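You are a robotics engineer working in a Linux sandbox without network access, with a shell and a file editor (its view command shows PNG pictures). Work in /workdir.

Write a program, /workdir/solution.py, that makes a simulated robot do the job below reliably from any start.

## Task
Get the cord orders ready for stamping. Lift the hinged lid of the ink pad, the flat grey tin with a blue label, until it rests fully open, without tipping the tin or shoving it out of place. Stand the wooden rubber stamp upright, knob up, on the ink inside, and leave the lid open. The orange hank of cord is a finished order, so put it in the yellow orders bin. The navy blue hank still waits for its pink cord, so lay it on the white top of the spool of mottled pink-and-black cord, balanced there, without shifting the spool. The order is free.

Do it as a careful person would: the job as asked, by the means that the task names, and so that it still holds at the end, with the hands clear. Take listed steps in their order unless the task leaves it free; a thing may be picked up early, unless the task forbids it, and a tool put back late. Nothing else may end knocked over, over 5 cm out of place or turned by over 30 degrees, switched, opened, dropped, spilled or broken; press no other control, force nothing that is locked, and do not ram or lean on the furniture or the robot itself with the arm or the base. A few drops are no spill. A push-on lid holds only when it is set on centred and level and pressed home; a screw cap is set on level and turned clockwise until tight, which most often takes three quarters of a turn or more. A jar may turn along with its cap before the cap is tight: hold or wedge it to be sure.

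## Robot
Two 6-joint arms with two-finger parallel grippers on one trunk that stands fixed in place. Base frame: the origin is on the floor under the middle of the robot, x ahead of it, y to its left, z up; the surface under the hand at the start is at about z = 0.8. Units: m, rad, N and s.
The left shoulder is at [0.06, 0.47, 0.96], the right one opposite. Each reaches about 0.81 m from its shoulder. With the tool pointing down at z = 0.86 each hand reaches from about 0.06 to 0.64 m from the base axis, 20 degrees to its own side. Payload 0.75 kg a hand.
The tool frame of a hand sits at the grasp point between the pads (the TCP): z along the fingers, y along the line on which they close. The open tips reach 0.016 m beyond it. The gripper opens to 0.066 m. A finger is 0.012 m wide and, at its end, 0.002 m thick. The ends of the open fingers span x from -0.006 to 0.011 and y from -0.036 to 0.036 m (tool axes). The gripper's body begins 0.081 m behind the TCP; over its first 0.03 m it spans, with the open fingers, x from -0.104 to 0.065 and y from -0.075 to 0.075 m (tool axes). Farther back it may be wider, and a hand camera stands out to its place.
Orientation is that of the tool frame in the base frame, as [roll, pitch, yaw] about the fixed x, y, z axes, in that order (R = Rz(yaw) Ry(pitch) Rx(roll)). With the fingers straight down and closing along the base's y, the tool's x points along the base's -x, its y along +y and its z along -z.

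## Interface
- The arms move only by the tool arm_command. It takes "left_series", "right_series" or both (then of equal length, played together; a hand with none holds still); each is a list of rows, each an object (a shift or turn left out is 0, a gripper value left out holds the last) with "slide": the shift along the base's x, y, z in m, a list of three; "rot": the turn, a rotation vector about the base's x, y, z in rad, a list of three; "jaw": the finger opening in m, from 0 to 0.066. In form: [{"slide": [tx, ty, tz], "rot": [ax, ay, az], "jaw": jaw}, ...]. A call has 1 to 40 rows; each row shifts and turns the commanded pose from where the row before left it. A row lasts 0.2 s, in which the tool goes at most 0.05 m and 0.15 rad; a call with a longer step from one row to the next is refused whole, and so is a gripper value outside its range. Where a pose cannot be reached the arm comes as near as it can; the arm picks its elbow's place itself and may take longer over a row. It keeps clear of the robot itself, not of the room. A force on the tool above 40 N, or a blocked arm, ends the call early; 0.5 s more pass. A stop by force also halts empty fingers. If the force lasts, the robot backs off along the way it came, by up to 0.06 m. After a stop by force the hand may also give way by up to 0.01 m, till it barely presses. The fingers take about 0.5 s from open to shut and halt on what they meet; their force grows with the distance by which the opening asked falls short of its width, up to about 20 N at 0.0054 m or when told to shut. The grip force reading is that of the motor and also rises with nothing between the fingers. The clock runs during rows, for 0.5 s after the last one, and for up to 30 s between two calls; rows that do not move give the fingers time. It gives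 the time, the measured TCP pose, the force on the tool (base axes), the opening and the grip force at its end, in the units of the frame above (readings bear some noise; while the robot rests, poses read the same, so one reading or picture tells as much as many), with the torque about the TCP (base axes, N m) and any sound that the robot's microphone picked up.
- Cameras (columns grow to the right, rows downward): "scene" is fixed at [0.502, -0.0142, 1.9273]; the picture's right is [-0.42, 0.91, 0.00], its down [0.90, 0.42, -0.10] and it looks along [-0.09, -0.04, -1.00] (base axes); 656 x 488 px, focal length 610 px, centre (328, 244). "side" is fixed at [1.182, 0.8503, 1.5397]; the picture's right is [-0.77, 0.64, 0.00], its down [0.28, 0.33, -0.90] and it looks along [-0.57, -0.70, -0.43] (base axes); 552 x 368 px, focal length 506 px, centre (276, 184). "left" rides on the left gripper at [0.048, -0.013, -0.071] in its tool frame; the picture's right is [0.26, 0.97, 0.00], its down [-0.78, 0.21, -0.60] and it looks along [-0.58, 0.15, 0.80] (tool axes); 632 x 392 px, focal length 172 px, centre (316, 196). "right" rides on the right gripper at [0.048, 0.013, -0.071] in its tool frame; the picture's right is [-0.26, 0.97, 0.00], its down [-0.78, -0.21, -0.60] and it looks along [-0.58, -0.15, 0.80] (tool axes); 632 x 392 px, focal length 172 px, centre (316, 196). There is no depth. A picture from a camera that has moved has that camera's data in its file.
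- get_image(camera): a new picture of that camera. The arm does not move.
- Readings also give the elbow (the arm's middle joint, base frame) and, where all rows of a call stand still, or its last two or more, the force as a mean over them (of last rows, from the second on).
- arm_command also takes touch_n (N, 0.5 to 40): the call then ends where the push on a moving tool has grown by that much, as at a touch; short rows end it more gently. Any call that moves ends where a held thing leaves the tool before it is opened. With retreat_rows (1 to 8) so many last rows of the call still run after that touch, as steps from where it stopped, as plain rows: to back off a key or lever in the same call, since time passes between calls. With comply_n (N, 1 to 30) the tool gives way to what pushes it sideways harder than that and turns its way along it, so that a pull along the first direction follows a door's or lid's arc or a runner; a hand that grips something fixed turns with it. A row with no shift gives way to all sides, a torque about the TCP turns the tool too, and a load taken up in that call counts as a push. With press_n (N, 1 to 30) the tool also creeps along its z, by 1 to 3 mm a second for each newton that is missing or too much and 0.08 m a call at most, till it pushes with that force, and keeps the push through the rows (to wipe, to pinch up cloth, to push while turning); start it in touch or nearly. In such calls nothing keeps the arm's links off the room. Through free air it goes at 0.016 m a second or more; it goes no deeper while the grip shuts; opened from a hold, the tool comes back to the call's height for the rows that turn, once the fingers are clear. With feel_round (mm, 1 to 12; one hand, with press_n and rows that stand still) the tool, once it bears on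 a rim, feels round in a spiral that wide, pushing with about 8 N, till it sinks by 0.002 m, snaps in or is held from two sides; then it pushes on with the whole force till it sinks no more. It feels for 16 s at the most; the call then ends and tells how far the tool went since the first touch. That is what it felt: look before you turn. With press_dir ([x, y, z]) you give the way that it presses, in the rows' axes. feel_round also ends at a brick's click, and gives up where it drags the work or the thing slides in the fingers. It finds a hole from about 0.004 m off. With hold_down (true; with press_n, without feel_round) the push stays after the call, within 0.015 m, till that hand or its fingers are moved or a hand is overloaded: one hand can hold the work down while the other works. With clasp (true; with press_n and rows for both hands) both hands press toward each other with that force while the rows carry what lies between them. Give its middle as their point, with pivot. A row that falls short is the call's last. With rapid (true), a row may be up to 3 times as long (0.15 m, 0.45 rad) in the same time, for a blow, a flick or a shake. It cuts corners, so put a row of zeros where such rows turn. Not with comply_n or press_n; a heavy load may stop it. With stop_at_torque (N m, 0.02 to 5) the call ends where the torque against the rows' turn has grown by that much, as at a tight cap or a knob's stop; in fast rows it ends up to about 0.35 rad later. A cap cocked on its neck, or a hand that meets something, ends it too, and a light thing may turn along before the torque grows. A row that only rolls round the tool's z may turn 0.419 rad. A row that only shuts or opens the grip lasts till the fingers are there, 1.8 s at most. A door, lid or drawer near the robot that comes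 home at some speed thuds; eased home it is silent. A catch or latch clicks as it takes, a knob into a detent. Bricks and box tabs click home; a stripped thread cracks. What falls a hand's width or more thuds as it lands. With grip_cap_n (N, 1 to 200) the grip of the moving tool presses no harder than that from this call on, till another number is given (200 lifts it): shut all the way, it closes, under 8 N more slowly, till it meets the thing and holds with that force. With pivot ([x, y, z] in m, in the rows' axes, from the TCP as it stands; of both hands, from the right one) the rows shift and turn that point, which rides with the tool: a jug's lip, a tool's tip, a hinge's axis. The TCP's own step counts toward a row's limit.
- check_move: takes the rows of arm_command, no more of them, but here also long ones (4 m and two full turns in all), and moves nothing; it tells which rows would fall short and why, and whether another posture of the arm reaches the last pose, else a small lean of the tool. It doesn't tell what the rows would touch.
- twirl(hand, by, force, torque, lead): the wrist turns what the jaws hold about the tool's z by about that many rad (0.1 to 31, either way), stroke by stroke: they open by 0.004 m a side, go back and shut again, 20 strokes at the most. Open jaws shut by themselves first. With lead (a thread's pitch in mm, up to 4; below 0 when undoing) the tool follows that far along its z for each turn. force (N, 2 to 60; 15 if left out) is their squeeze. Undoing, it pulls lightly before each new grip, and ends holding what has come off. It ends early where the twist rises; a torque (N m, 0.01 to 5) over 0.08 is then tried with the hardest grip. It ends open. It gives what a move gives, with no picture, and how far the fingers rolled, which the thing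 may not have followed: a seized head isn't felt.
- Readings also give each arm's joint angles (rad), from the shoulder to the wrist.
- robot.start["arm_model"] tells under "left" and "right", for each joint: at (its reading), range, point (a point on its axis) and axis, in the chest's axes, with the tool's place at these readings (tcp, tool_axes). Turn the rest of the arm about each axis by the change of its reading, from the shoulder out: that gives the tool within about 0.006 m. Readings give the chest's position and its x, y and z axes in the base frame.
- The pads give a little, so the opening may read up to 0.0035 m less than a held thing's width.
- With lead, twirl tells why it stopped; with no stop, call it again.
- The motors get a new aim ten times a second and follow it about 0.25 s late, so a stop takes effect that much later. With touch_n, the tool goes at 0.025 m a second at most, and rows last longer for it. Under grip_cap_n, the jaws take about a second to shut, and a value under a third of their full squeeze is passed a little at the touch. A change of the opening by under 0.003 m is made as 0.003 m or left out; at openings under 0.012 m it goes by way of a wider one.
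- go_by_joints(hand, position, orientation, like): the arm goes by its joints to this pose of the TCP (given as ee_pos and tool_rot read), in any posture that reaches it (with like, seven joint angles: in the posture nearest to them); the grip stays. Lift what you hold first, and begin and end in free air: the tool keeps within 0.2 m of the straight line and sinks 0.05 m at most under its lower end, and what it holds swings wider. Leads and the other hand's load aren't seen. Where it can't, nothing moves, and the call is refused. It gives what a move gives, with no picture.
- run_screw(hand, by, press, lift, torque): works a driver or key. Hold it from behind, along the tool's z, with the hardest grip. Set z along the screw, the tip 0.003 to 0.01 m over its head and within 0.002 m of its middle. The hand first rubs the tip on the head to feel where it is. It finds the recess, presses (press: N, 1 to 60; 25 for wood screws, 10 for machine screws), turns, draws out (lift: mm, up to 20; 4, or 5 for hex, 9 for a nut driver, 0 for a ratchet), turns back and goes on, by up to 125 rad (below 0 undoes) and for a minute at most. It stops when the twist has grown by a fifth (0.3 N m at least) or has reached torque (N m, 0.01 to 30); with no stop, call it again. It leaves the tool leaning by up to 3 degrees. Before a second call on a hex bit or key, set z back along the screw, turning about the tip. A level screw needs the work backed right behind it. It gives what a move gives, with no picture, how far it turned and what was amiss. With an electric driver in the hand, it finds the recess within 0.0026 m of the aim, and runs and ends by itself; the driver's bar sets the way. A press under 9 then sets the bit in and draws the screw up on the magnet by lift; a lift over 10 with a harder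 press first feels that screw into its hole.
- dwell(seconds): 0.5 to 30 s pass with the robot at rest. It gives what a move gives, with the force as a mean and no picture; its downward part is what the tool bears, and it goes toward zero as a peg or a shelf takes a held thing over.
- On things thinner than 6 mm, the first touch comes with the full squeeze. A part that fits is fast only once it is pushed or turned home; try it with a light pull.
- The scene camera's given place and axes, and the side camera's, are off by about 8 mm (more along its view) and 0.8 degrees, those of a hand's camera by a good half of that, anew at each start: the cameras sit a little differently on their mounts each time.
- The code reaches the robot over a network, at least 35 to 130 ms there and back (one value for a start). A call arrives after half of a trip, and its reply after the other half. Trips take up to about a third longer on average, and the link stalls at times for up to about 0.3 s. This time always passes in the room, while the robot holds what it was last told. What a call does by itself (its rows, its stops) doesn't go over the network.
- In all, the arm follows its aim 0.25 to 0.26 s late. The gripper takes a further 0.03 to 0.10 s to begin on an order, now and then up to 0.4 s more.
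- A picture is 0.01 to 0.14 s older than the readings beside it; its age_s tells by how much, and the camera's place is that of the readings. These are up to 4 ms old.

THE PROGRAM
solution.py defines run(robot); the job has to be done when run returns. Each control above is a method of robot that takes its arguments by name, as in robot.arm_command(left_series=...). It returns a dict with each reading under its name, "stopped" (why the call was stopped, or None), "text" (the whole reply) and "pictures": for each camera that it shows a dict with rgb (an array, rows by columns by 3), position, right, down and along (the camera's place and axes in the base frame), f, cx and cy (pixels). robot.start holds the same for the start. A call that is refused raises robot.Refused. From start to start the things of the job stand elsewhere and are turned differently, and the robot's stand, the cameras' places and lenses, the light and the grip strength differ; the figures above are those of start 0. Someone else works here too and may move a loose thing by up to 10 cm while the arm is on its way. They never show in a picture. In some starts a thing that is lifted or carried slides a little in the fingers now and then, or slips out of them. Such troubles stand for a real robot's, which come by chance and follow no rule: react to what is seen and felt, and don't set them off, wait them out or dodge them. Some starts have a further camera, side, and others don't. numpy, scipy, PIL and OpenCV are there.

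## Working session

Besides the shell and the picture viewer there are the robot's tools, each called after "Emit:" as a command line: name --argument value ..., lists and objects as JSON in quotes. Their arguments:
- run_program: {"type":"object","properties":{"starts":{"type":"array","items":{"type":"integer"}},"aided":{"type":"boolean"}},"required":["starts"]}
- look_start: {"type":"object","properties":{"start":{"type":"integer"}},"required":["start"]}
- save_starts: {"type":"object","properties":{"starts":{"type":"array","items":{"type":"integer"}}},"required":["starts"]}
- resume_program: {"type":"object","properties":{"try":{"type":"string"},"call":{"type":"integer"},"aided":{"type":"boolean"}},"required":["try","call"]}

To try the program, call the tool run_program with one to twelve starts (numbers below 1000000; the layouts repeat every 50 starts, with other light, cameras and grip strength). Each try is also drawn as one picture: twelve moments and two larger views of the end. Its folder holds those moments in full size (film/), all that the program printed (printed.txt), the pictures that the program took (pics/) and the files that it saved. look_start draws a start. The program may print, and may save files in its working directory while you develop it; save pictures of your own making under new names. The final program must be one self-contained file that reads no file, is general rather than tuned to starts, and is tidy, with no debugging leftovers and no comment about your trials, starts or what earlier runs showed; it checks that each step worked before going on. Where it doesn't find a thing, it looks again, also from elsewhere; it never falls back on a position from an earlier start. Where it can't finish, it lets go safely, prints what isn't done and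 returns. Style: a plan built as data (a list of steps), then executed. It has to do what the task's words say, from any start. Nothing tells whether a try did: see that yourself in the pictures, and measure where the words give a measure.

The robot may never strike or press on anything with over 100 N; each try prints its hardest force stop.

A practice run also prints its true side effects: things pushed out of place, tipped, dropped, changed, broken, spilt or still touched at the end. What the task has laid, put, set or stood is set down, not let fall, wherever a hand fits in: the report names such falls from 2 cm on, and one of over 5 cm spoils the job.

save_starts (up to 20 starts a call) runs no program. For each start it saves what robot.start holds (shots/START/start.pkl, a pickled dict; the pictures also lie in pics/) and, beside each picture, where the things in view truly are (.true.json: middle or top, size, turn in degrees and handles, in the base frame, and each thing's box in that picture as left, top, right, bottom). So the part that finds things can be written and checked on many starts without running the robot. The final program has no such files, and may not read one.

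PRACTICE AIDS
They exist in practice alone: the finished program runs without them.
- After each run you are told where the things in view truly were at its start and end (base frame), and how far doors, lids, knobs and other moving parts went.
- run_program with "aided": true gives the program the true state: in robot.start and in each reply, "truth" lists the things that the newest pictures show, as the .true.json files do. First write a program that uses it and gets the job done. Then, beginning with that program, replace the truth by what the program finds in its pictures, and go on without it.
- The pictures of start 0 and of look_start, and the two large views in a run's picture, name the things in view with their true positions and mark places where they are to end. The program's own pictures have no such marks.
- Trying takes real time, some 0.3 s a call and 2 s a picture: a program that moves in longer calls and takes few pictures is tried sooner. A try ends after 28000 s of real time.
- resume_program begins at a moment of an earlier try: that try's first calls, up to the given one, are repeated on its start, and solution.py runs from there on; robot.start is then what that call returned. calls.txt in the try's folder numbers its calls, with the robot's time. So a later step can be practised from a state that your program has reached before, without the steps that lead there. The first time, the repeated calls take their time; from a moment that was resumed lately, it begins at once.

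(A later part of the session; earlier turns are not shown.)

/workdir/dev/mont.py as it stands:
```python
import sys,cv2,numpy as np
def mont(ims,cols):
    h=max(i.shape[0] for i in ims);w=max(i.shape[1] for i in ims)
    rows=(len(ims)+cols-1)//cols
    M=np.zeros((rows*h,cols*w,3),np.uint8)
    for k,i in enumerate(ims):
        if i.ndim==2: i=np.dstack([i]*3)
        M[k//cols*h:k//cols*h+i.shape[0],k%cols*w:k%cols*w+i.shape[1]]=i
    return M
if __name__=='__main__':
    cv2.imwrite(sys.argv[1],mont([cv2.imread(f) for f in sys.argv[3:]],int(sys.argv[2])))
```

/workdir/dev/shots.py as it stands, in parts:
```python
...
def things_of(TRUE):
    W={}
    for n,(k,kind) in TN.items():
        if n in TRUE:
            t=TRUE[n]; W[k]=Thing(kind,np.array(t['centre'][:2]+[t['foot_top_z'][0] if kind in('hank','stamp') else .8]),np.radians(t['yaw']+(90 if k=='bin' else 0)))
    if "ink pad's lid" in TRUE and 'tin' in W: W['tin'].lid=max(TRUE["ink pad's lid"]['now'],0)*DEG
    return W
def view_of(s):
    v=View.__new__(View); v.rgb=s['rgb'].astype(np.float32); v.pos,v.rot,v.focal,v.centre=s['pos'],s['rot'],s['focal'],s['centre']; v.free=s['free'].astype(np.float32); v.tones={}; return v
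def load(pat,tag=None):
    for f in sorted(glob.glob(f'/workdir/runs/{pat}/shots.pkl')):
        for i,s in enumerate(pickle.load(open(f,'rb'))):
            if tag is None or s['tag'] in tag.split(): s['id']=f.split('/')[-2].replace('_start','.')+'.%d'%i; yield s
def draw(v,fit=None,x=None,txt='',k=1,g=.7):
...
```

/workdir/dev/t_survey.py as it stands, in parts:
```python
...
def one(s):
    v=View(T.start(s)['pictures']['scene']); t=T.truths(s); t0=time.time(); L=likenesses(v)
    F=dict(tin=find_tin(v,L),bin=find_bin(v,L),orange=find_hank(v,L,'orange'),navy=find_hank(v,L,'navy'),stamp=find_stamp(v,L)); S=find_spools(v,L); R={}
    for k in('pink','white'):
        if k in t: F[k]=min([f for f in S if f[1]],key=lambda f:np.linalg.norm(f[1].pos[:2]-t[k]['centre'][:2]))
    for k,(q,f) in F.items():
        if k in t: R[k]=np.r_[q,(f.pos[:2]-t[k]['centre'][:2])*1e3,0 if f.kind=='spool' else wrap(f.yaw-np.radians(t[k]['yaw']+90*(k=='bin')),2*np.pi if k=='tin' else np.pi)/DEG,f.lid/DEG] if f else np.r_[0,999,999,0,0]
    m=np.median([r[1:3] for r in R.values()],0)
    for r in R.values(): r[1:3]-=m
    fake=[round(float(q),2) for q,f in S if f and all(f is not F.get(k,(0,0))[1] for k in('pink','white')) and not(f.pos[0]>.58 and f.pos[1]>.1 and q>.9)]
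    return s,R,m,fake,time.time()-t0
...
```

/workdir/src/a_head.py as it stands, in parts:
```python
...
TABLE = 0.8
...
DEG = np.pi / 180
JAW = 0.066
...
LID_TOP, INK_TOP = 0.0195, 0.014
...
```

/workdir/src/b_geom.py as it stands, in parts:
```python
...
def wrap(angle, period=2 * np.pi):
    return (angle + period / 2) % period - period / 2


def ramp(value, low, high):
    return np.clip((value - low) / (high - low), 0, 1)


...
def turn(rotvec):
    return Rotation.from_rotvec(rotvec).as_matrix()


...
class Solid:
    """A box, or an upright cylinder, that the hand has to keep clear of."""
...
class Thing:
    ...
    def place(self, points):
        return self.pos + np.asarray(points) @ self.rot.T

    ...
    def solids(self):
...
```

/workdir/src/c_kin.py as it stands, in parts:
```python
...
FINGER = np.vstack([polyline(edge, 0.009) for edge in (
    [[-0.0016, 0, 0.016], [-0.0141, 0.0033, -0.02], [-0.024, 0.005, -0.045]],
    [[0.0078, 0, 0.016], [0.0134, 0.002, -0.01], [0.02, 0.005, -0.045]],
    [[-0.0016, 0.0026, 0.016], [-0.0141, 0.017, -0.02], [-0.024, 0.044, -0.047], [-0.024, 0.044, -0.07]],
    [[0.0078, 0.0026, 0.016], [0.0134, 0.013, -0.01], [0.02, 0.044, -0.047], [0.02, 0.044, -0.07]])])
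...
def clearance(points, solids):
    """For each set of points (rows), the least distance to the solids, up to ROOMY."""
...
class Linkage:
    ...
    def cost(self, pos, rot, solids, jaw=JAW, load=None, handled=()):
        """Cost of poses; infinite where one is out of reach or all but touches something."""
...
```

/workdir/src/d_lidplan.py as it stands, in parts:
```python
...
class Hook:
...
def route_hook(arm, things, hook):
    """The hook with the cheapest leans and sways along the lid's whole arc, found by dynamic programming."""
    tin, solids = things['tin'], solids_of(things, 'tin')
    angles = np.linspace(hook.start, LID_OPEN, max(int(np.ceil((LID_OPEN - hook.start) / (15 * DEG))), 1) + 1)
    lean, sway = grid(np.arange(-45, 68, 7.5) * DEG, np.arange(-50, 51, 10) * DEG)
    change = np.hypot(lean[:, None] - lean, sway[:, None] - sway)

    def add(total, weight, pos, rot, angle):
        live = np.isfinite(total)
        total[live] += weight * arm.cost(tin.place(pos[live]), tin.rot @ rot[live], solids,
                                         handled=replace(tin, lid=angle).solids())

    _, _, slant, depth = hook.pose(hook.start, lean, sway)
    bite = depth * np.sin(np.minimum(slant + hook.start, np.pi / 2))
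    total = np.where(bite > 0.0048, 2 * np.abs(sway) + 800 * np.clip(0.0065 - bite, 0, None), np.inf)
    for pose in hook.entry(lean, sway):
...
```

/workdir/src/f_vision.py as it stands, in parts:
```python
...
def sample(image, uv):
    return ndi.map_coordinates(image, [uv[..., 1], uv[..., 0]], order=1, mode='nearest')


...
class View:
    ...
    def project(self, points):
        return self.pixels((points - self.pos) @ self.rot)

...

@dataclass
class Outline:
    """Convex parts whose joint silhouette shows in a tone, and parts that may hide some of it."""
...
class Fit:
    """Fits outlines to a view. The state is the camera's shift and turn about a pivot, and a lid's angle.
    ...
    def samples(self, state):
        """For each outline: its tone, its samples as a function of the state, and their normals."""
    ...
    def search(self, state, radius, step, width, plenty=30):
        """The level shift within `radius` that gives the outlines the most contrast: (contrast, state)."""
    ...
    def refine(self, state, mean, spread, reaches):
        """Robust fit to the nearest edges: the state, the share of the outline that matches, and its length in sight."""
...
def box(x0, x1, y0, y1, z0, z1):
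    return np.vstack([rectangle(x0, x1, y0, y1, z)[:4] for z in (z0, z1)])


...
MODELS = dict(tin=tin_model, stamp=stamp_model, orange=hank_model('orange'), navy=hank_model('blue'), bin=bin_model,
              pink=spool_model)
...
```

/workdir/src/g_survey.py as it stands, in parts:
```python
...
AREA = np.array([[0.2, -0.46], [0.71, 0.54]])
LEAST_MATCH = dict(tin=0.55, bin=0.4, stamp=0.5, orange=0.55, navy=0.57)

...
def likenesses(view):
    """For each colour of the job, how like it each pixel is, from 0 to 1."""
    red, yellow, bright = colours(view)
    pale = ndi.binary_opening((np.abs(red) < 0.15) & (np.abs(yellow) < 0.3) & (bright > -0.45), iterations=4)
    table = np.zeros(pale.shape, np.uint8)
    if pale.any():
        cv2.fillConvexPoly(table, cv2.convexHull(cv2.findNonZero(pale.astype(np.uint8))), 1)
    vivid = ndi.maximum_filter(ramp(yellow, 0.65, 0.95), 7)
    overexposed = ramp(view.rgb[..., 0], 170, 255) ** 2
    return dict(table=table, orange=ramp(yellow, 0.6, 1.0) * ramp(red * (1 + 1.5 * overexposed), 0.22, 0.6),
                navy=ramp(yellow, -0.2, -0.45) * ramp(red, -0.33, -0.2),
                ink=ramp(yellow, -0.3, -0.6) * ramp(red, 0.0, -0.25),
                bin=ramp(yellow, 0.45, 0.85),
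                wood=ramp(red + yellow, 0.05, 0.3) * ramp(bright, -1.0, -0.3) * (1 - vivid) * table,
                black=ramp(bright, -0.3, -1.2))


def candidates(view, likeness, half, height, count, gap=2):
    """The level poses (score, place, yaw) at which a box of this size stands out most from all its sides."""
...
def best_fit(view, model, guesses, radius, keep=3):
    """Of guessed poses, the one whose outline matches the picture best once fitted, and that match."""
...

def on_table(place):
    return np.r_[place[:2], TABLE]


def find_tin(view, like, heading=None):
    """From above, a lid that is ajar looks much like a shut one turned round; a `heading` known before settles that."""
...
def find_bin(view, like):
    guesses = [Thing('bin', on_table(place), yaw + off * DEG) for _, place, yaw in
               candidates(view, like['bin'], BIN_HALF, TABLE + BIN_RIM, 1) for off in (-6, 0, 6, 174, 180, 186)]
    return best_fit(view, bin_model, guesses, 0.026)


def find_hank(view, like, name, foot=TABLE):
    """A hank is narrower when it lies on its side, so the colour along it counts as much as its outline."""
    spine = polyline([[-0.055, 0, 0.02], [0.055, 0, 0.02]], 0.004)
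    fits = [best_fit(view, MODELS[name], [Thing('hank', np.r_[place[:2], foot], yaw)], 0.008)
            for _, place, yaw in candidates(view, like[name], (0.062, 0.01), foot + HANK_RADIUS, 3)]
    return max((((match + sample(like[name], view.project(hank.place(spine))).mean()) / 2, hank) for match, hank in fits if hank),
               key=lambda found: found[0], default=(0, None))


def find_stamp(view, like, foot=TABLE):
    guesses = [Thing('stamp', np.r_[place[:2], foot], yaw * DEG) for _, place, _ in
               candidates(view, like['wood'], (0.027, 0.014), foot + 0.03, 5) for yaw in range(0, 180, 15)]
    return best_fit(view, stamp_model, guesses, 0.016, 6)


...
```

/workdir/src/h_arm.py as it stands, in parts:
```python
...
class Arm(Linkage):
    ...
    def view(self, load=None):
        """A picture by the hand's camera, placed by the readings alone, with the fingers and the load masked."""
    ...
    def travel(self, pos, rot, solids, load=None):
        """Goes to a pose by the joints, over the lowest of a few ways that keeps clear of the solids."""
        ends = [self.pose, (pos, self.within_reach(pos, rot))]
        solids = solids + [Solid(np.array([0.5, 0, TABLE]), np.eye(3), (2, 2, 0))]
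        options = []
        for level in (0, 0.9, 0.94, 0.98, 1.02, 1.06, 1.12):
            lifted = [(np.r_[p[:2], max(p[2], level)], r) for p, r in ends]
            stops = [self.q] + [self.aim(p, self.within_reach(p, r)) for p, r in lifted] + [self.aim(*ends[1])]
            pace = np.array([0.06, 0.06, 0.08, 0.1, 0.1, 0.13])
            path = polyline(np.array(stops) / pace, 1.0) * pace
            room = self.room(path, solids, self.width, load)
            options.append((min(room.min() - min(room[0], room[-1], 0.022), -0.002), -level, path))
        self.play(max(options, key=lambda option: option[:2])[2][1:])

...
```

```bash
cd /workdir; export OMP_NUM_THREADS=1 OPENBLAS_NUM_THREADS=1; python3 - <<'E'
import sys; sys.path.insert(0,'dev'); from ed import sub
sub('g',"""    return dict(table=table, orange=ramp(yellow, 0.6, 1.0) * ramp(red * (1 + 1.5 * overexposed), 0.22, 0.6),""",
"""    fine, coarse = (ndi.gaussian_filter(view.rgb[..., 1], sigma) for sigma in (0.6, 1.7))
    strands = ramp(ndi.median_filter(ndi.gaussian_filter(np.abs(fine - coarse) / (coarse + 25), 1), 5), 0.011, 0.026)
    return dict(table=table, orange=ramp(yellow + 0.4 * overexposed, 0.6, 1.0) * ramp(red + 0.25 * overexposed, 0.25, 0.52) * strands,""")
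sub('g',"""    \"\"\"Of guessed poses, the one whose outline matches the picture best once fitted, and that match.\"\"\"
    tried = []
    for thing in guesses:
        fit = Fit(view, model, thing, thing.pos, spacing=2.5)
        tried.append((*fit.search(np.r_[np.zeros(6), thing.lid], radius, 0.002, 1.8), fit))
    fitted = [(0, None)]
    for _, state, fit in sorted(tried, key=lambda found: -found[0])[:keep]:
        spread = np.array([0.01, 0.01, 0.001, 0.001, 0.001, 0.15, 0.2 if state[6] else 0.0001])
        state, _, _ = fit.refine(state, state, spread, (4, 3, 2, 2))
        pos = fit.pivot - turn(-state[3:6]) @ state[:3] * [1, 1, 0]
        fitted.append((fit.search(state, 0, 1, 1.3)[0],
                       replace(fit.thing, pos=pos, yaw=fit.thing.yaw - state[5], lid=state[6] if state[6] > 12 * DEG else 0.0)))
    return max(fitted, key=lambda found: found[0])
""","""    \"\"\"Of guessed poses, the one whose fitted outline explains most of the picture's edges, and how well it matches.\"\"\"
    def worth(found):
        match, state, fit = found
        return (match - 0.25) * sum(len(points) for _, points, _, _ in fit.samples(state))

    fits = [Fit(view, model, thing, thing.pos, spacing=2.5) for thing in guesses]
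    tried = [(*fit.search(np.r_[np.zeros(6), fit.thing.lid], radius, 0.002, 1.8), fit) for fit in fits]
    fitted = []
    for _, state, fit in sorted(tried, key=worth)[-keep:]:
        spread = np.array([0.01, 0.01, 0.001, 0.001, 0.001, 0.15, 0.2 if state[6] else 0.0001])
        state, _, _ = fit.refine(state, state, spread, (4, 3, 2, 2))
        fitted.append((*fit.search(state, 0, 1, 1.3), fit))
    if not fitted:
        return 0, None
    match, state, fit = max(fitted, key=worth)
    pos = fit.pivot - turn(-state[3:6]) @ state[:3] * [1, 1, 0]
    return match, replace(fit.thing, pos=pos, yaw=fit.thing.yaw - state[5], lid=state[6] if state[6] > 12 * DEG else 0.0)
""")
E
python3 dev/t_hank.py "orange"
cat > dev/t_set.py <<'E'
exec(open('/workdir/dev/shots.py').read())
from multiprocessing import Pool
cv2.setNumThreads(1)
def one(f):
    s=pickle.load(open(f,'rb')); v=view_of(s); like=likenesses(v); W=things_of(s['true']); R={}; t0=time.time()
    for k in sys.argv[1].split():
        if k not in W: continue
        m,t=dict(tin=lambda:find_tin(v,like,W['tin'].yaw if W['tin'].lid>.1 else None),bin=lambda:find_bin(v,like),stamp=lambda:find_stamp(v,like,TABLE+INK_TOP*(W['stamp'].pos[2]>.808)))[k]()
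        R[k]=np.r_[m,np.linalg.norm(t.pos[:2]-W[k].pos[:2])*1e3,wrap(t.yaw-W[k].yaw,np.pi if k=='stamp' else 2*np.pi)/DEG,W[k].lid/DEG,(t.lid-W[k].lid)/DEG] if t else np.r_[0,999,0,0,0]
    return s['id'],R,time.time()-t0
if __name__=='__main__':
    out=Pool(2).map(one,sorted(glob.glob('/workdir/set/%s.pkl'%(sys.argv[2:] or ['*'])[0]))); G={}
    for s,R,dt in out:
        for k,r in R.items():
            if r[1]>32 or abs(r[2])>(12 if k=='stamp' else 6) or abs(r[4])>6 or r[0]<LEAST_MATCH[k]+.05: print(s,k,r[0].round(2),r[1:].round(0))
            G.setdefault(k,[]).append(r)
    for k,a in G.items(): print(k,len(a),np.percentile(np.array(a)[:,0],[0,5,50]).round(2))
    print(np.mean([o[2] for o in out]))
E
time python3 dev/t_set.py "tin bin stamp"
```

```text
('orange', 1) 269 [(0, 's.4'), (0.51, 's.30'), (0.61, 's.22'), (0.65, '012.5.24B'), (0.72, 's.64'), (0.78, 's.84'), (0.8, '012.12.18B'), (0.82, '008.6.4B')]
('orange', 0) 269 [(0.61, '008.0.17', [0.71, -0.22]), (0.61, '017.28.17', [0.63, -0.22]), (0.58, 's.13', [0.67, -0.27]), (0.56, 's.53', [0.64, -0.25]), (0.49, '017.30.13', [0.67, -0.37]), (0.47, 's.82', [0.7, -0.31]), (0.46, '011.26.16', [0.7, -0.27]), (0.44, '011.6.13', [0.71, -0.13])]
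007.1.0 bin 0.72 [  19. -179.    0.    0.]
007.1.11 bin 0.72 [  19. -179.    0.    0.]
007.1.15 bin 0.72 [  19. -179.    0.    0.]
007.2.0 bin 0.71 [  7. 179.   0.   0.]
007.2.11 tin 0.81 [ 7. -0. 47. 11.]
007.2.11 bin 0.72 [  7. 179.   0.   0.]
007.2.16 bin 0.72 [  7. 179.   0.   0.]
007.2.20 bin 0.72 [  7. 179.   0.   0.]
007.2.4 bin 0.72 [  7. 179.   0.   0.]
007.2.7 bin 0.72 [  7. 179.   0.   0.]
008.0.0 bin 0.55 [   9. -180.    0.    0.]
008.0.13 bin 0.55 [   9. -180.    0.    0.]
008.0.17 bin 0.55 [   9. -180.    0.    0.]
008.0.4 bin 0.55 [  9. 180.   0.   0.]
008.0.8 bin 0.55 [   9. -180.    0.    0.]
008.26.0 bin 0.71 [   7. -180.    0.    0.]
008.26.12 bin 0.7 [   7. -180.    0.    0.]
008.26.12 stamp 0.53 [2. 5. 0. 0.]
008.26.16 tin 0.56 [ 0. -0. -0. 73.]
008.26.16 bin 0.7 [   7. -180.    0.    0.]
008.26.3 bin 0.7 [   7. -180.    0.    0.]
008.26.7 bin 0.7 [   6. -180.    0.    0.]
008.27.0 bin 0.65 [  18. -179.    0.    0.]
008.27.12 bin 0.65 [  18. -179.    0.    0.]
008.27.17 bin 0.65 [  18. -179.    0.    0.]
008.27.21 bin 0.65 [  18. -179.    0.    0.]
008.27.4 bin 0.65 [  18. -179.    0.    0.]
008.27.8 bin 0.65 [  18. -179.    0.    0.]
008.4.0 bin 0.72 [  4. 180.   0.   0.]
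008.4.4 bin 0.72 [  4. 180.   0.   0.]
008.6.0 bin 0.59 [  3. 180.   0.   0.]
008.6.12 bin 0.58 [  3. 180.   0.   0.]
008.6.17 bin 0.58 [  3. 180.   0.   0.]
008.6.17 stamp 0.39 [14. 68.  0.  0.]
008.6.21 bin 0.58 [  3. 180.   0.   0.]
008.6.4 bin 0.58 [  3. 180.   0.   0.]
008.6.8 bin 0.59 [  3. 180.   0.   0.]
008.8.0 bin 0.58 [ 11. 180.   0.   0.]
008.8.13 bin 0.58 [ 11. 180.   0.   0.]
008.8.17 bin 0.58 [ 11. 180.   0.   0.]
008.8.4 bin 0.58 [ 11. 180.   0.   0.]
008.8.8 bin 0.58 [ 11. 180.   0.   0.]
011.26.13 bin 0.7 [   6. -180.    0.    0.]
011.26.16 bin 0.7 [   7. -180.    0.    0.]
011.26.2 bin 0.71 [   7. -180.    0.    0.]
011.26.20 bin 0.7 [   7. -180.    0.    0.]
011.26.24 bin 0.7 [   6. -180.    0.    0.]
011.26.6 bin 0.7 [   7. -180.    0.    0.]
011.26.9 bin 0.7 [   6. -180.    0.    0.]
011.33.0 bin 0.64 [ 10. 180.   0.   0.]
011.33.10 bin 0.64 [ 10. 180.   0.   0.]
011.33.16 bin 0.64 [ 10. 180.   0.   0.]
011.33.2 bin 0.64 [ 10. 180.   0.   0.]
011.33.22 bin 0.64 [ 10. 180.   0.   0.]
011.33.26 bin 0.64 [ 10. 180.   0.   0.]
011.33.30 bin 0.64 [ 10. 180.   0.   0.]
011.4.0 bin 0.72 [  4. 180.   0.   0.]
011.4.18 bin 0.72 [  4. 180.   0.   0.]
011.4.22 bin 0.72 [  4. 180.   0.   0.]
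011.4.26 bin 0.72 [  4. 180.   0.   0.]
011.4.8 bin 0.72 [  4. 180.   0.   0.]
011.6.0 bin 0.58 [  3. 180.   0.   0.]
011.6.13 bin 0.57 [  3. 180.   0.   0.]
011.6.17 bin 0.57 [  3. 180.   0.   0.]
011.6.23 bin 0.58 [  3. 180.   0.   0.]
011.6.27 bin 0.58 [  3. 180.   0.   0.]
011.6.31 bin 0.58 [  3. 180.   0.   0.]
011.6.9 bin 0.58 [  3. 180.   0.   0.]
012.10.0 bin 0.6 [  1. 180.   0.   0.]
012.10.14 bin 0.6 [  1. 180.   0.   0.]
012.10.18 bin 0.6 [  1. 180.   0.   0.]
012.10.2 bin 0.6 [  1. 180.   0.   0.]
012.10.24 bin 0.6 [  1. 180.   0.   0.]
012.10.8 bin 0.6 [  1. 180.   0.   0.]
012.11.0 bin 0.55 [  28. -180.    0.    0.]
012.11.14 bin 0.56 [  27. -179.    0.    0.]
012.11.18 bin 0.55 [  27. -180.    0.    0.]
012.11.2 bin 0.55 [  28. -180.    0.    0.]
012.11.24 bin 0.55 [  27. -180.    0.    0.]
012.11.8 bin 0.56 [  27. -179.    0.    0.]
012.12.0 tin 0.89 [31. -1. -0. 16.]
012.12.0 bin 0.71 [ 30. 180.   0.   0.]
012.12.0 stamp 0.75 [32.  0.  0.  0.]
012.12.14 tin 0.89 [31. -1. -0. 15.]
012.12.14 bin 0.71 [ 30. 180.   0.   0.]
012.12.14 stamp 0.75 [33. -0.  0.  0.]
012.12.18 tin 0.84 [ 30.  -0. 130.  -7.]
012.12.18 bin 0.7 [ 30. 180.   0.   0.]
012.12.18 stamp 0.74 [33. -0.  0.  0.]
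012.12.2 tin 0.89 [31. -1. -0. 15.]
012.12.2 bin 0.71 [ 30. 180.   0.   0.]
012.12.2 stamp 0.74 [33.  1.  0.  0.]
012.12.24 tin 0.79 [ 30.  -0. 130.  -7.]
012.12.24 bin 0.7 [ 30. 180.   0.   0.]
012.12.8 tin 0.89 [31. -1. -0. 14.]
012.12.8 bin 0.71 [ 30. 180.   0.   0.]
012.12.8 stamp 0.75 [33. -0.  0.  0.]
012.13.0 bin 0.61 [ 13. 179.   0.   0.]
012.13.10 bin 0.61 [ 14. 179.   0.   0.]
012.13.16 bin 0.61 [ 14. 179.   0.   0.]
012.13.2 bin 0.61 [ 13. 179.   0.   0.]
012.13.20 bin 0.61 [ 14. 179.   0.   0.]
012.13.26 bin 0.61 [ 14. 179.   0.   0.]
012.13.8 bin 0.61 [ 14. 179.   0.   0.]
012.14.0 bin 0.59 [   6. -180.    0.    0.]
012.14.14 bin 0.6 [   6. -180.    0.    0.]
012.14.18 bin 0.6 [   6. -180.    0.    0.]
012.14.2 bin 0.59 [   6. -180.    0.    0.]
012.14.24 bin 0.6 [   6. -180.    0.    0.]
012.14.8 bin 0.6 [   6. -180.    0.    0.]
012.2.0 bin 0.72 [  7. 179.   0.   0.]
012.2.14 bin 0.75 [  7. 180.   0.   0.]
012.2.20 bin 0.75 [  7. 180.   0.   0.]
012.2.32 bin 0.75 [  6. 180.   0.   0.]
012.2.38 bin 0.75 [  7. 180.   0.   0.]
012.2.42 bin 0.75 [  7. 180.   0.   0.]
012.2.46 tin 0.83 [  7.  -0. 125.  10.]
012.2.46 bin 0.75 [  7. 180.   0.   0.]
012.2.52 bin 0.75 [  7. 180.   0.   0.]
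012.2.8 bin 0.75 [  7. 180.   0.   0.]
012.5.0 bin 0.64 [ 15. 179.   0.   0.]
012.5.2 bin 0.64 [ 15. 179.   0.   0.]
012.5.24 bin 0.65 [ 15. 180.   0.   0.]
012.5.28 bin 0.64 [ 15. 180.   0.   0.]
012.5.34 bin 0.64 [ 15. 180.   0.   0.]
012.5.8 bin 0.64 [ 15. 180.   0.   0.]
012.7.0 bin 0.58 [  15. -180.    0.    0.]
012.7.14 bin 0.58 [  14. -180.    0.    0.]
012.7.17 bin 0.58 [  15. -180.    0.    0.]
012.7.2 bin 0.58 [  15. -180.    0.    0.]
012.7.21 bin 0.58 [  14. -180.    0.    0.]
012.7.27 bin 0.58 [  14. -180.    0.    0.]
012.7.8 bin 0.58 [  14. -180.    0.    0.]
013.10.12 bin 0.6 [  1. 180.   0.   0.]
013.15.0 bin 0.51 [ 14. 180.   0.   0.]
013.15.12 bin 0.51 [ 14. 180.   0.   0.]
013.15.16 bin 0.51 [ 14. 180.   0.   0.]
013.15.2 bin 0.51 [ 14. 180.   0.   0.]
013.16.0 tin 0.85 [ 9. -1. -0. 40.]
013.16.0 bin 0.71 [  7. 180.   0.   0.]
013.16.12 bin 0.71 [  7. 180.   0.   0.]
013.16.2 tin 0.84 [10. -1. -0. 36.]
013.16.2 bin 0.71 [  7. 180.   0.   0.]
013.17.0 bin 0.54 [ 12. 180.   0.   0.]
013.17.12 bin 0.54 [ 12. 179.   0.   0.]
013.17.2 bin 0.54 [ 12. 179.   0.   0.]
013.2.10 bin 0.72 [  7. 179.   0.   0.]
013.2.19 bin 0.72 [  7. 179.   0.   0.]
014.10.12 bin 0.6 [  1. 180.   0.   0.]
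014.10.16 bin 0.6 [  1. 180.   0.   0.]
014.10.22 bin 0.6 [  1. 180.   0.   0.]
014.15.15 bin 0.51 [ 14. 180.   0.   0.]
014.15.5 bin 0.52 [ 14. 179.   0.   0.]
014.16.15 bin 0.71 [  7. 180.   0.   0.]
014.16.5 bin 0.71 [  7. 180.   0.   0.]
014.18.0 bin 0.68 [  7. 180.   0.   0.]
014.18.12 bin 0.68 [  7. 180.   0.   0.]
014.18.2 bin 0.68 [  7. 179.   0.   0.]
014.19.0 bin 0.59 [  7. 180.   0.   0.]
014.19.10 bin 0.58 [  6. 179.   0.   0.]
014.19.19 bin 0.59 [  7. 180.   0.   0.]
014.19.2 bin 0.59 [  7. 179.   0.   0.]
016.15.15 bin 0.51 [ 14. 180.   0.   0.]
016.16.15 bin 0.71 [  7. 180.   0.   0.]
016.20.0 bin 0.6 [  16. -179.    0.    0.]
016.20.15 bin 0.6 [  16. -179.    0.    0.]
016.20.2 bin 0.6 [  16. -178.    0.    0.]
017.21.0 bin 0.62 [   9. -179.    0.    0.]
017.21.16 bin 0.63 [   9. -179.    0.    0.]
017.21.2 bin 0.62 [   9. -179.    0.    0.]
017.21.22 bin 0.63 [   9. -179.    0.    0.]
017.21.29 bin 0.63 [   9. -179.    0.    0.]
017.21.9 bin 0.63 [   9. -179.    0.    0.]
017.22.0 bin 0.61 [ 12. 180.   0.   0.]
017.22.2 bin 0.61 [ 12. 180.   0.   0.]
017.22.51 bin 0.61 [ 12. 180.   0.   0.]
017.22.57 bin 0.61 [ 12. 180.   0.   0.]
017.22.64 bin 0.61 [ 12. 180.   0.   0.]
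017.24.0 bin 0.67 [  18. -180.    0.    0.]
017.24.16 bin 0.67 [  18. -180.    0.    0.]
017.24.2 bin 0.67 [  18. -180.    0.    0.]
017.24.22 bin 0.67 [ 18. 180.   0.   0.]
017.24.29 bin 0.67 [  18. -180.    0.    0.]
017.24.9 bin 0.67 [  18. -180.    0.    0.]
017.25.0 bin 0.59 [ 13. 180.   0.   0.]
017.25.10 bin 0.59 [ 13. 180.   0.   0.]
017.25.17 bin 0.59 [ 13. 180.   0.   0.]
017.25.23 bin 0.59 [ 13. 180.   0.   0.]
017.25.3 bin 0.59 [ 13. 180.   0.   0.]
017.25.30 bin 0.59 [ 13. 180.   0.   0.]
017.28.0 bin 0.59 [  5. 180.   0.   0.]
017.28.10 bin 0.58 [  5. 180.   0.   0.]
017.28.17 bin 0.59 [  5. 180.   0.   0.]
017.28.23 bin 0.59 [  5. 180.   0.   0.]
017.28.3 bin 0.58 [  5. 180.   0.   0.]
017.28.30 bin 0.58 [  5. 180.   0.   0.]
017.29.0 bin 0.6 [ 19. 179.   0.   0.]
017.29.16 bin 0.6 [ 19. 179.   0.   0.]
017.29.2 bin 0.6 [ 19. 179.   0.   0.]
017.29.22 bin 0.6 [ 19. 179.   0.   0.]
017.29.29 bin 0.6 [ 19. 179.   0.   0.]
017.29.9 bin 0.6 [ 19. 179.   0.   0.]
017.30.0 bin 0.55 [  6. 179.   0.   0.]
017.30.10 bin 0.55 [  6. 179.   0.   0.]
017.30.13 bin 0.56 [  6. 179.   0.   0.]
017.30.20 bin 0.55 [  6. 179.   0.   0.]
017.30.26 bin 0.55 [  6. 179.   0.   0.]
017.30.3 bin 0.56 [  6. 179.   0.   0.]
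017.30.33 bin 0.55 [  6. 179.   0.   0.]
s.0 bin 0.55 [   9. -180.    0.    0.]
s.1 bin 0.72 [  19. -179.    0.    0.]
s.10 bin 0.6 [   1. -180.    0.    0.]
s.11 bin 0.55 [  28. -180.    0.    0.]
s.12 tin 0.89 [31. -1. -0. 15.]
s.12 bin 0.71 [ 30. 180.   0.   0.]
s.12 stamp 0.75 [32.  0.  0.  0.]
s.13 bin 0.61 [ 13. 179.   0.   0.]
s.14 bin 0.59 [   6. -180.    0.    0.]
s.15 bin 0.52 [ 14. 180.   0.   0.]
s.16 tin 0.85 [10. -1. -0. 37.]
s.16 bin 0.71 [  7. 180.   0.   0.]
s.17 bin 0.54 [ 12. 180.   0.   0.]
s.18 bin 0.68 [  7. 179.   0.   0.]
s.19 bin 0.59 [  7. 180.   0.   0.]
s.2 bin 0.72 [  7. 179.   0.   0.]
s.20 bin 0.61 [  16. -179.    0.    0.]
s.21 bin 0.62 [   9. -179.    0.    0.]
s.22 bin 0.61 [ 12. 180.   0.   0.]
s.24 bin 0.67 [  17. -180.    0.    0.]
s.25 bin 0.6 [ 13. 180.   0.   0.]
s.26 bin 0.71 [   7. -180.    0.    0.]
s.27 bin 0.65 [  18. -179.    0.    0.]
s.28 bin 0.58 [  5. 180.   0.   0.]
s.29 bin 0.6 [ 19. 179.   0.   0.]
s.3 bin 0.51 [ 11. 178.   0.   0.]
s.30 bin 0.55 [  6. 179.   0.   0.]
s.31 bin 0.59 [   5. -179.    0.    0.]
s.32 bin 0.54 [  14. -180.    0.    0.]
s.33 bin 0.64 [ 10. 180.   0.   0.]
s.34 bin 0.59 [  7. 180.   0.   0.]
s.4 bin 0.72 [  4. 180.   0.   0.]
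s.5 bin 0.65 [ 15. 179.   0.   0.]
s.50 bin 0.58 [  10. -179.    0.    0.]
s.51 bin 0.58 [   6. -179.    0.    0.]
s.52 tin 0.83 [  32. -180.   -0.   22.]
s.52 bin 0.54 [  28. -180.    0.    0.]
s.53 bin 0.61 [  17. -180.    0.    0.]
s.54 bin 0.59 [ 18. 179.   0.   0.]
s.55 bin 0.68 [ 16. 180.   0.   0.]
s.56 bin 0.54 [  15. -179.    0.    0.]
s.57 bin 0.72 [ 11. 180.   0.   0.]
s.58 bin 0.52 [ 10. 179.   0.   0.]
s.59 bin 0.65 [  8. 179.   0.   0.]
s.6 bin 0.58 [  3. 180.   0.   0.]
s.60 bin 0.69 [  10. -179.    0.    0.]
s.61 bin 0.55 [   6. -180.    0.    0.]
s.62 bin 0.51 [  31. -179.    0.    0.]
s.63 bin 0.48 [  15. -179.    0.    0.]
s.64 tin 0.83 [  15. -179.   -0.   15.]
s.64 bin 0.65 [  16. -180.    0.    0.]
s.64 stamp 0.65 [369.  -5.   0.   0.]
s.66 tin 0.91 [ 7. -0. -0. 34.]
s.66 bin 0.67 [  4. 180.   0.   0.]
s.67 bin 0.56 [ 10. 179.   0.   0.]
s.68 bin 0.72 [  7. 180.   0.   0.]
s.69 bin 0.65 [ 10. 180.   0.   0.]
s.7 bin 0.58 [  15. -180.    0.    0.]
s.70 bin 0.63 [  7. 179.   0.   0.]
s.71 bin 0.62 [ 19. 180.   0.   0.]
s.72 bin 0.66 [ 10. 180.   0.   0.]
s.73 bin 0.71 [  14. -179.    0.    0.]
s.74 bin 0.69 [  21. -180.    0.    0.]
s.75 bin 0.57 [  19. -180.    0.    0.]
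s.76 bin 0.56 [   3. -179.    0.    0.]
s.77 bin 0.59 [  14. -180.    0.    0.]
s.78 tin 0.83 [  16. -179.   -0.   18.]
s.78 bin 0.66 [  16. -179.    0.    0.]
s.79 bin 0.6 [  7. 180.   0.   0.]
s.8 bin 0.58 [ 11. 180.   0.   0.]
s.80 bin 0.55 [  9. 180.   0.   0.]
s.81 bin 0.6 [  14. -179.    0.    0.]
s.82 bin 0.65 [  14. -180.    0.    0.]
s.83 bin 0.65 [  5. 180.   0.   0.]
s.84 bin 0.45 [ 16. 179.   0.   0.]
s.9 bin 0.63 [ 30. 180.   0.   0.]
tin 269 [0.56 0.81 0.88]
bin 269 [0.45 0.54 0.6 ]
stamp 269 [0.39 0.65 0.75]
1.940669879594257
real	4m41.966s
user	9m0.928s
sys	0m11.975s
```

```bash
cd /workdir; export OMP_NUM_THREADS=1 OPENBLAS_NUM_THREADS=1; python3 - <<'E'
import sys; sys.path.insert(0,'dev'); from ed import sub
sub('g',"(match - 0.25) * sum(len(points) for _, points, _, _ in fit.samples(state))","(match - 0.25) * len(fit.samples(state)[0][1])")
sub('dev/t_set.py',"np.pi if k=='stamp' else 2*np.pi","2*np.pi if k=='tin' else np.pi")
sub('dev/t_set.py',"if r[1]>32 or","if (r[1]>36 or")
sub('dev/t_set.py',"LEAST_MATCH[k]+.05: print(","LEAST_MATCH[k]+.05) and (s.split('.')[1],k,round(r[3],-1)) not in D: D.add((s.split('.')[1],k,round(r[3],-1))); print(")
sub('dev/t_set.py',"; G={}","; G={}; D=set()")
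E
time python3 dev/t_set.py "tin"
cat > dev/v1.py <<'E'
exec(open('/workdir/dev/shots.py').read())
ims=[]
for id_,k in (('008.0.17','o'),('017.28.17','o'),('s.13','o'),('s.64','s'),('008.6.17','s'),('008.26.16','t')):
    s=pickle.load(open('/workdir/set/%s.pkl'%id_,'rb')); v=view_of(s); L=likenesses(v); W=things_of(s['true'])
    if k=='o': cv2.fillConvexPoly(L['orange'],cv2.convexHull(v.project(W['orange'].place(box(-.085,.085,-.035,.035,0,.03))).round().astype(np.int32)),0)
    name=dict(o='orange',s='stamp',t='tin')[k]
    m,t=dict(o=lambda:find_hank(v,L,'orange'),s=lambda:find_stamp(v,L),t=lambda:find_tin(v,L))[k]()
    col=[]
    for th,im in ((t,draw(v,Fit(v,MODELS[name],t,t.pos,6),np.r_[np.zeros(6),t.lid],g=1)),(W[name],draw(v,g=1))):
        u=v.project(th.pos).astype(int); col.append(cv2.resize(np.pad(im,((60,60),(60,60),(0,0)))[u[1]:u[1]+120,u[0]:u[0]+120],(210,210)))
    ims.append(np.vstack(col))
cv2.imwrite('/tmp/a.png',np.hstack(ims))
E
python3 dev/v1.py
```

```text
008.26.16 tin 0.52 [ 2. -0. -0.  0.]
008.6.0 tin 0.76 [   4. -179.   -0.   15.]
012.12.0 tin 0.89 [31. -1. -0. 16.]
012.12.18 tin 0.84 [ 30.  -0. 130.  -7.]
012.14.0 tin 0.78 [   8. -180.   -0.    0.]
012.2.20 tin 0.85 [  6. 180.  -0.  18.]
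012.2.46 tin 0.83 [  7.  -0. 125.  10.]
013.16.0 tin 0.85 [ 9. -1. -0. 40.]
014.18.0 tin 0.81 [  4. 180.  -0.   0.]
s.52 tin 0.83 [  32. -180.   -0.   22.]
s.64 tin 0.83 [  15. -179.   -0.   15.]
s.66 tin 0.91 [ 7. -0. -0. 34.]
s.68 tin 0.81 [  5. 178.  -0.   0.]
s.70 tin 0.76 [ 12. 180.  -0.   0.]
s.72 tin 0.77 [  10. -180.   -0.    0.]
s.78 tin 0.83 [  16. -179.   -0.   18.]
tin 269 [0.52 0.77 0.87]
1.8541652589039288
real	4m33.445s
user	8m43.578s
sys	0m13.904s
```

View /tmp/a.png

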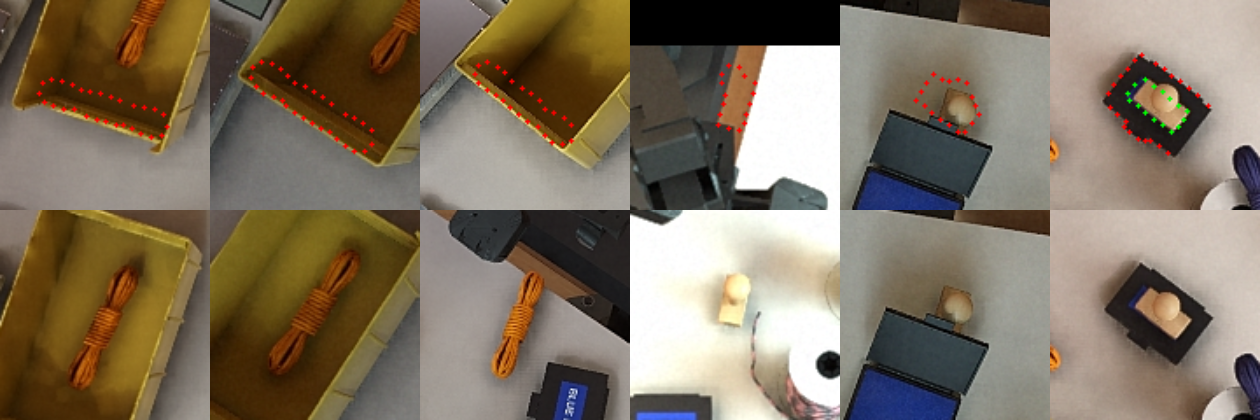

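```bash
cd /workdir; export OMP_NUM_THREADS=1 OPENBLAS_NUM_THREADS=1; python3 - <<'E'
import sys; sys.path.insert(0,'dev'); from ed import sub
sub('g',"""    \"\"\"Of guessed poses, the one whose fitted outline explains most of the picture's edges, and how well it matches.\"\"\"
    def worth(found):
        match, state, fit = found
        return (match - 0.25) * len(fit.samples(state)[0][1])
""","""    \"\"\"Of guessed poses, the one whose outline matches the picture best once fitted, and that match.\"\"\"
    def worth(found):
        \"\"\"A lid that has swung past upright explains more of the picture than the base alone does.\"\"\"
        return found[0] * (1 + 0.25 * ramp(found[1][6], 85 * DEG, 100 * DEG))
""")
sub('g',"def find_tin(view, like, heading=None):","def find_tin(view, like, heading=None):")
E
time python3 dev/t_set.py "tin"
```

```text
008.26.16 tin 0.42 [  5. 179.  -0. 104.]
012.12.18 tin 0.84 [ 30.  -0. 130.  -7.]
012.2.46 tin 0.83 [  7.  -0. 125.  10.]
tin 269 [0.42 0.81 0.88]
1.916576073515371
real	4m44.186s
user	9m1.727s
sys	0m13.350s
```

```bash
cd /workdir; export OMP_NUM_THREADS=1 OPENBLAS_NUM_THREADS=1; cat > dev/v1.py <<'E'
exec(open('/workdir/dev/shots.py').read())
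ims=[]
for id_ in ('s.64','s.22'):
    s=pickle.load(open('/workdir/set/%s.pkl'%id_,'rb')); v=view_of(s); L=likenesses(v); W=things_of(s['true'])
    print(W['stamp'],[(round(float(a),2),b[:2]) for a,b,c in candidates(v, L['wood'], (0.027, 0.014), .83, 7)],best_fit(v,stamp_model,[W['stamp']],.02)[0])
    ims+=[draw(v,g=1),(L['wood']*200+55*L['table']).astype(np.uint8)]
cv2.imwrite('/tmp/a.png',cv2.resize(mont(ims,2),None,fx=.8,fy=.8))
E
python3 dev/v1.py
```

```text
Thing(kind='stamp', pos=array([0.44 , 0.164, 0.8  ]), yaw=np.float64(-1.53588974175501), lid=0.0) [(0.69, array([0.425, 0.172])), (0.55, array([ 0.205, -0.232])), (0.51, array([0.677, 0.273])), (0.5, array([0.541, 0.223])), (0.5, array([0.2  , 0.424])), (0.47, array([ 0.203, -0.367])), (0.47, array([ 0.203, -0.317]))] 0.691598117351532
Thing(kind='stamp', pos=array([0.292, 0.19 , 0.8  ]), yaw=np.float64(-0.9599310885968813), lid=0.0) [(0.7, array([0.291, 0.2  ])), (0.54, array([ 0.461, -0.125])), (0.53, array([ 0.603, -0.126])), (0.48, array([ 0.533, -0.124])), (0.4, array([0.503, 0.283])), (0.35, array([ 0.417, -0.133])), (0.33, array([0.637, 0.068]))] 0.620152473449707
```

View /tmp/a.png

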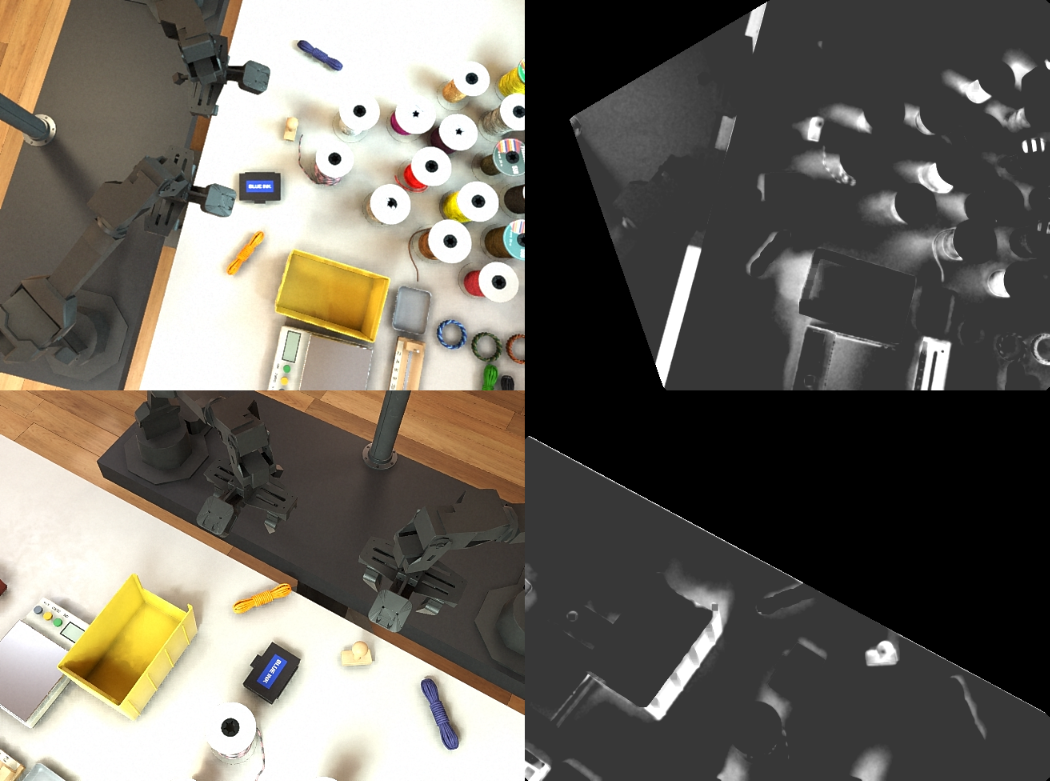

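```bash
cd /workdir; export OMP_NUM_THREADS=1 OPENBLAS_NUM_THREADS=1; python3 - <<'E'
import sys; sys.path.insert(0,'dev'); from ed import sub
sub('g',"""    table = np.zeros(pale.shape, np.uint8)
    if pale.any():
        cv2.fillConvexPoly(table, cv2.convexHull(cv2.findNonZero(pale.astype(np.uint8))), 1)
""","""    patches, table = ndi.label(pale)[0], np.zeros(pale.shape, np.uint8)
    pale &= np.bincount(patches.ravel())[patches] > 0.02 * pale.sum()
    if pale.any():
        cv2.fillConvexPoly(table, cv2.convexHull(cv2.findNonZero(pale.astype(np.uint8))), 1)
""")
sub('g',"""    guesses = [Thing('stamp', np.r_[place[:2], foot], yaw * DEG) for _, place, _ in
               candidates(view, like['wood'], (0.027, 0.014), foot + 0.03, 5) for yaw in range(0, 180, 15)]
    return best_fit(view, stamp_model, guesses, 0.016, 6)
""","""    return best_of(best_fit(view, stamp_model, [Thing('stamp', np.r_[place[:2], foot], yaw * DEG) for yaw in range(0, 180, 15)], 0.016)
                   for _, place, _ in candidates(view, like['wood'], (0.027, 0.014), foot + 0.03, 5))
""")
sub('g',"""    return max((((match + sample(like[name], view.project(hank.place(spine))).mean()) / 2, hank) for match, hank in fits if hank),
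               key=lambda found: found[0], default=(0, None))
""","""    return best_of(((match + sample(like[name], view.project(hank.place(spine))).mean()) / 2, hank) for match, hank in fits)
""")
sub('g',"""def on_table(place):""","""def best_of(finds):
    return max(finds, key=lambda found: found[0], default=(0, None))


def on_table(place):""")
sub('g',"navy=0.57","navy=0.5")
sub('d',"""        live = np.isfinite(total)
        total[live] += weight * arm.cost(tin.place(pos[live]), tin.rot @ rot[live], solids,
                                         handled=replace(tin, lid=angle).solids())
""","""        live, handled = np.isfinite(total), replace(tin, lid=angle).solids()
        pos, rot = tin.place(pos[live]), tin.rot @ rot[live]
        gap = clearance(pos[:, None] + idle_finger @ np.swapaxes(rot, 1, 2), handled + [TABLETOP])
        total[live] += weight * arm.cost(pos, rot, solids, handled=handled) + np.where(gap > 0.005, 3 * ramp(gap, 0.016, 0), np.inf)
""")
sub('d',"""    change = np.hypot(lean[:, None] - lean, sway[:, None] - sway)
""","""    change = np.hypot(lean[:, None] - lean, sway[:, None] - sway)
    idle_finger = (FINGER + [0, JAW / 2, 0]) * [1, np.sign(np.cos(hook.spin)), 1]
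""")
sub('b',"""@dataclass
class Thing:""","""TABLETOP = Solid(np.array([0.5, 0, TABLE]), np.eye(3), (2, 2, 0))


@dataclass
class Thing:""")
sub('h',"solids = solids + [Solid(np.array([0.5, 0, TABLE]), np.eye(3), (2, 2, 0))]","solids = solids + [TABLETOP]")
E
cat dev/t_plan.py; cat dev/t_held.py
```

```text
exec(open('/workdir/dev/shots.py').read())
from multiprocessing import Pool
def world(s):
    t=T.truths(s); W={}
    for k,kind in(('tin','tin'),('stamp','stamp'),('orange','hank'),('navy','hank'),('bin','bin'),('pink','spool'),('white','spool')):
        if k in t: W[k]=Thing(kind,np.array(t[k]['centre'][:2]+[.8]),np.radians(t[k]['yaw']+(270 if k=='bin' else 0)))
    return W
def one(s):
    W=world(s); A=[Linkage(T.start(s),h) for h in HANDS]; o=[]; t0=time.time()
    for name,goal in(('orange',IN_BIN),('navy',ON_SPOOL),('stamp',ON_INK)):
        if name=='stamp':
            c,a,w=plan_lid(A,W); o.append('lid %s%.1f'%(a.hand[0],c)+(' P%d(%.1f)'%(round(w.lift/DEG),w.cost) if isinstance(w,Pinch) else '')); W['tin'].lid=LID_OPEN
        c=min((plan_carry(a,W,name,goal) for a in A),key=lambda c:c.cost); o.append('%s%.1f'%(c.arm.hand[0],c.cost) if c.arm else 'INF')
        if not c.arm or c.grasp.cost>8: r=plan_relay(A,W,name,goal,W); o[-1]+='(relay %.1f)'%r.cost
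        if name=='orange': W.pop(name)
        if name=='navy': W[name]=Thing('hank',W['pink'].pos+[0,0,.118],-.7)
    return '%d: '%s+' '.join(o)+' %ds'%(time.time()-t0)
if __name__=='__main__': print(*Pool(2).map(one,list(map(int,sys.argv[1:])) or range(35)),sep='\n')
exec(open('/workdir/dev/shots.py').read())
rows={}
for s in load(sys.argv[1],'held'):
    v=view_of(s); v.pos,v.rot=s['mount']; gp,gr=s['grasp']; v.pos,v.rot=gp+gr@v.pos,gr@v.rot
    fit=Fit(v,MODELS[s['held']],Thing('x',np.zeros(3)),gp)
    x,q,n=fit.settle(np.zeros(7),np.zeros(7),np.array([.008,.003,.005,.08,.12,.05,1]),.012)
    rows.setdefault((s['id'].rsplit('.',1)[0],s['held']),[]).append('%s %s q%.2f n%d w%.0f'%(np.round(x[:3]*1e3).astype(int),np.round(x[3:6]/DEG).astype(int),q,n,s['width']*1e3))
for k,r in sorted(rows.items(),key=lambda kv:kv[0][1]): print(*k,' | '.join(r[-2:]))
```

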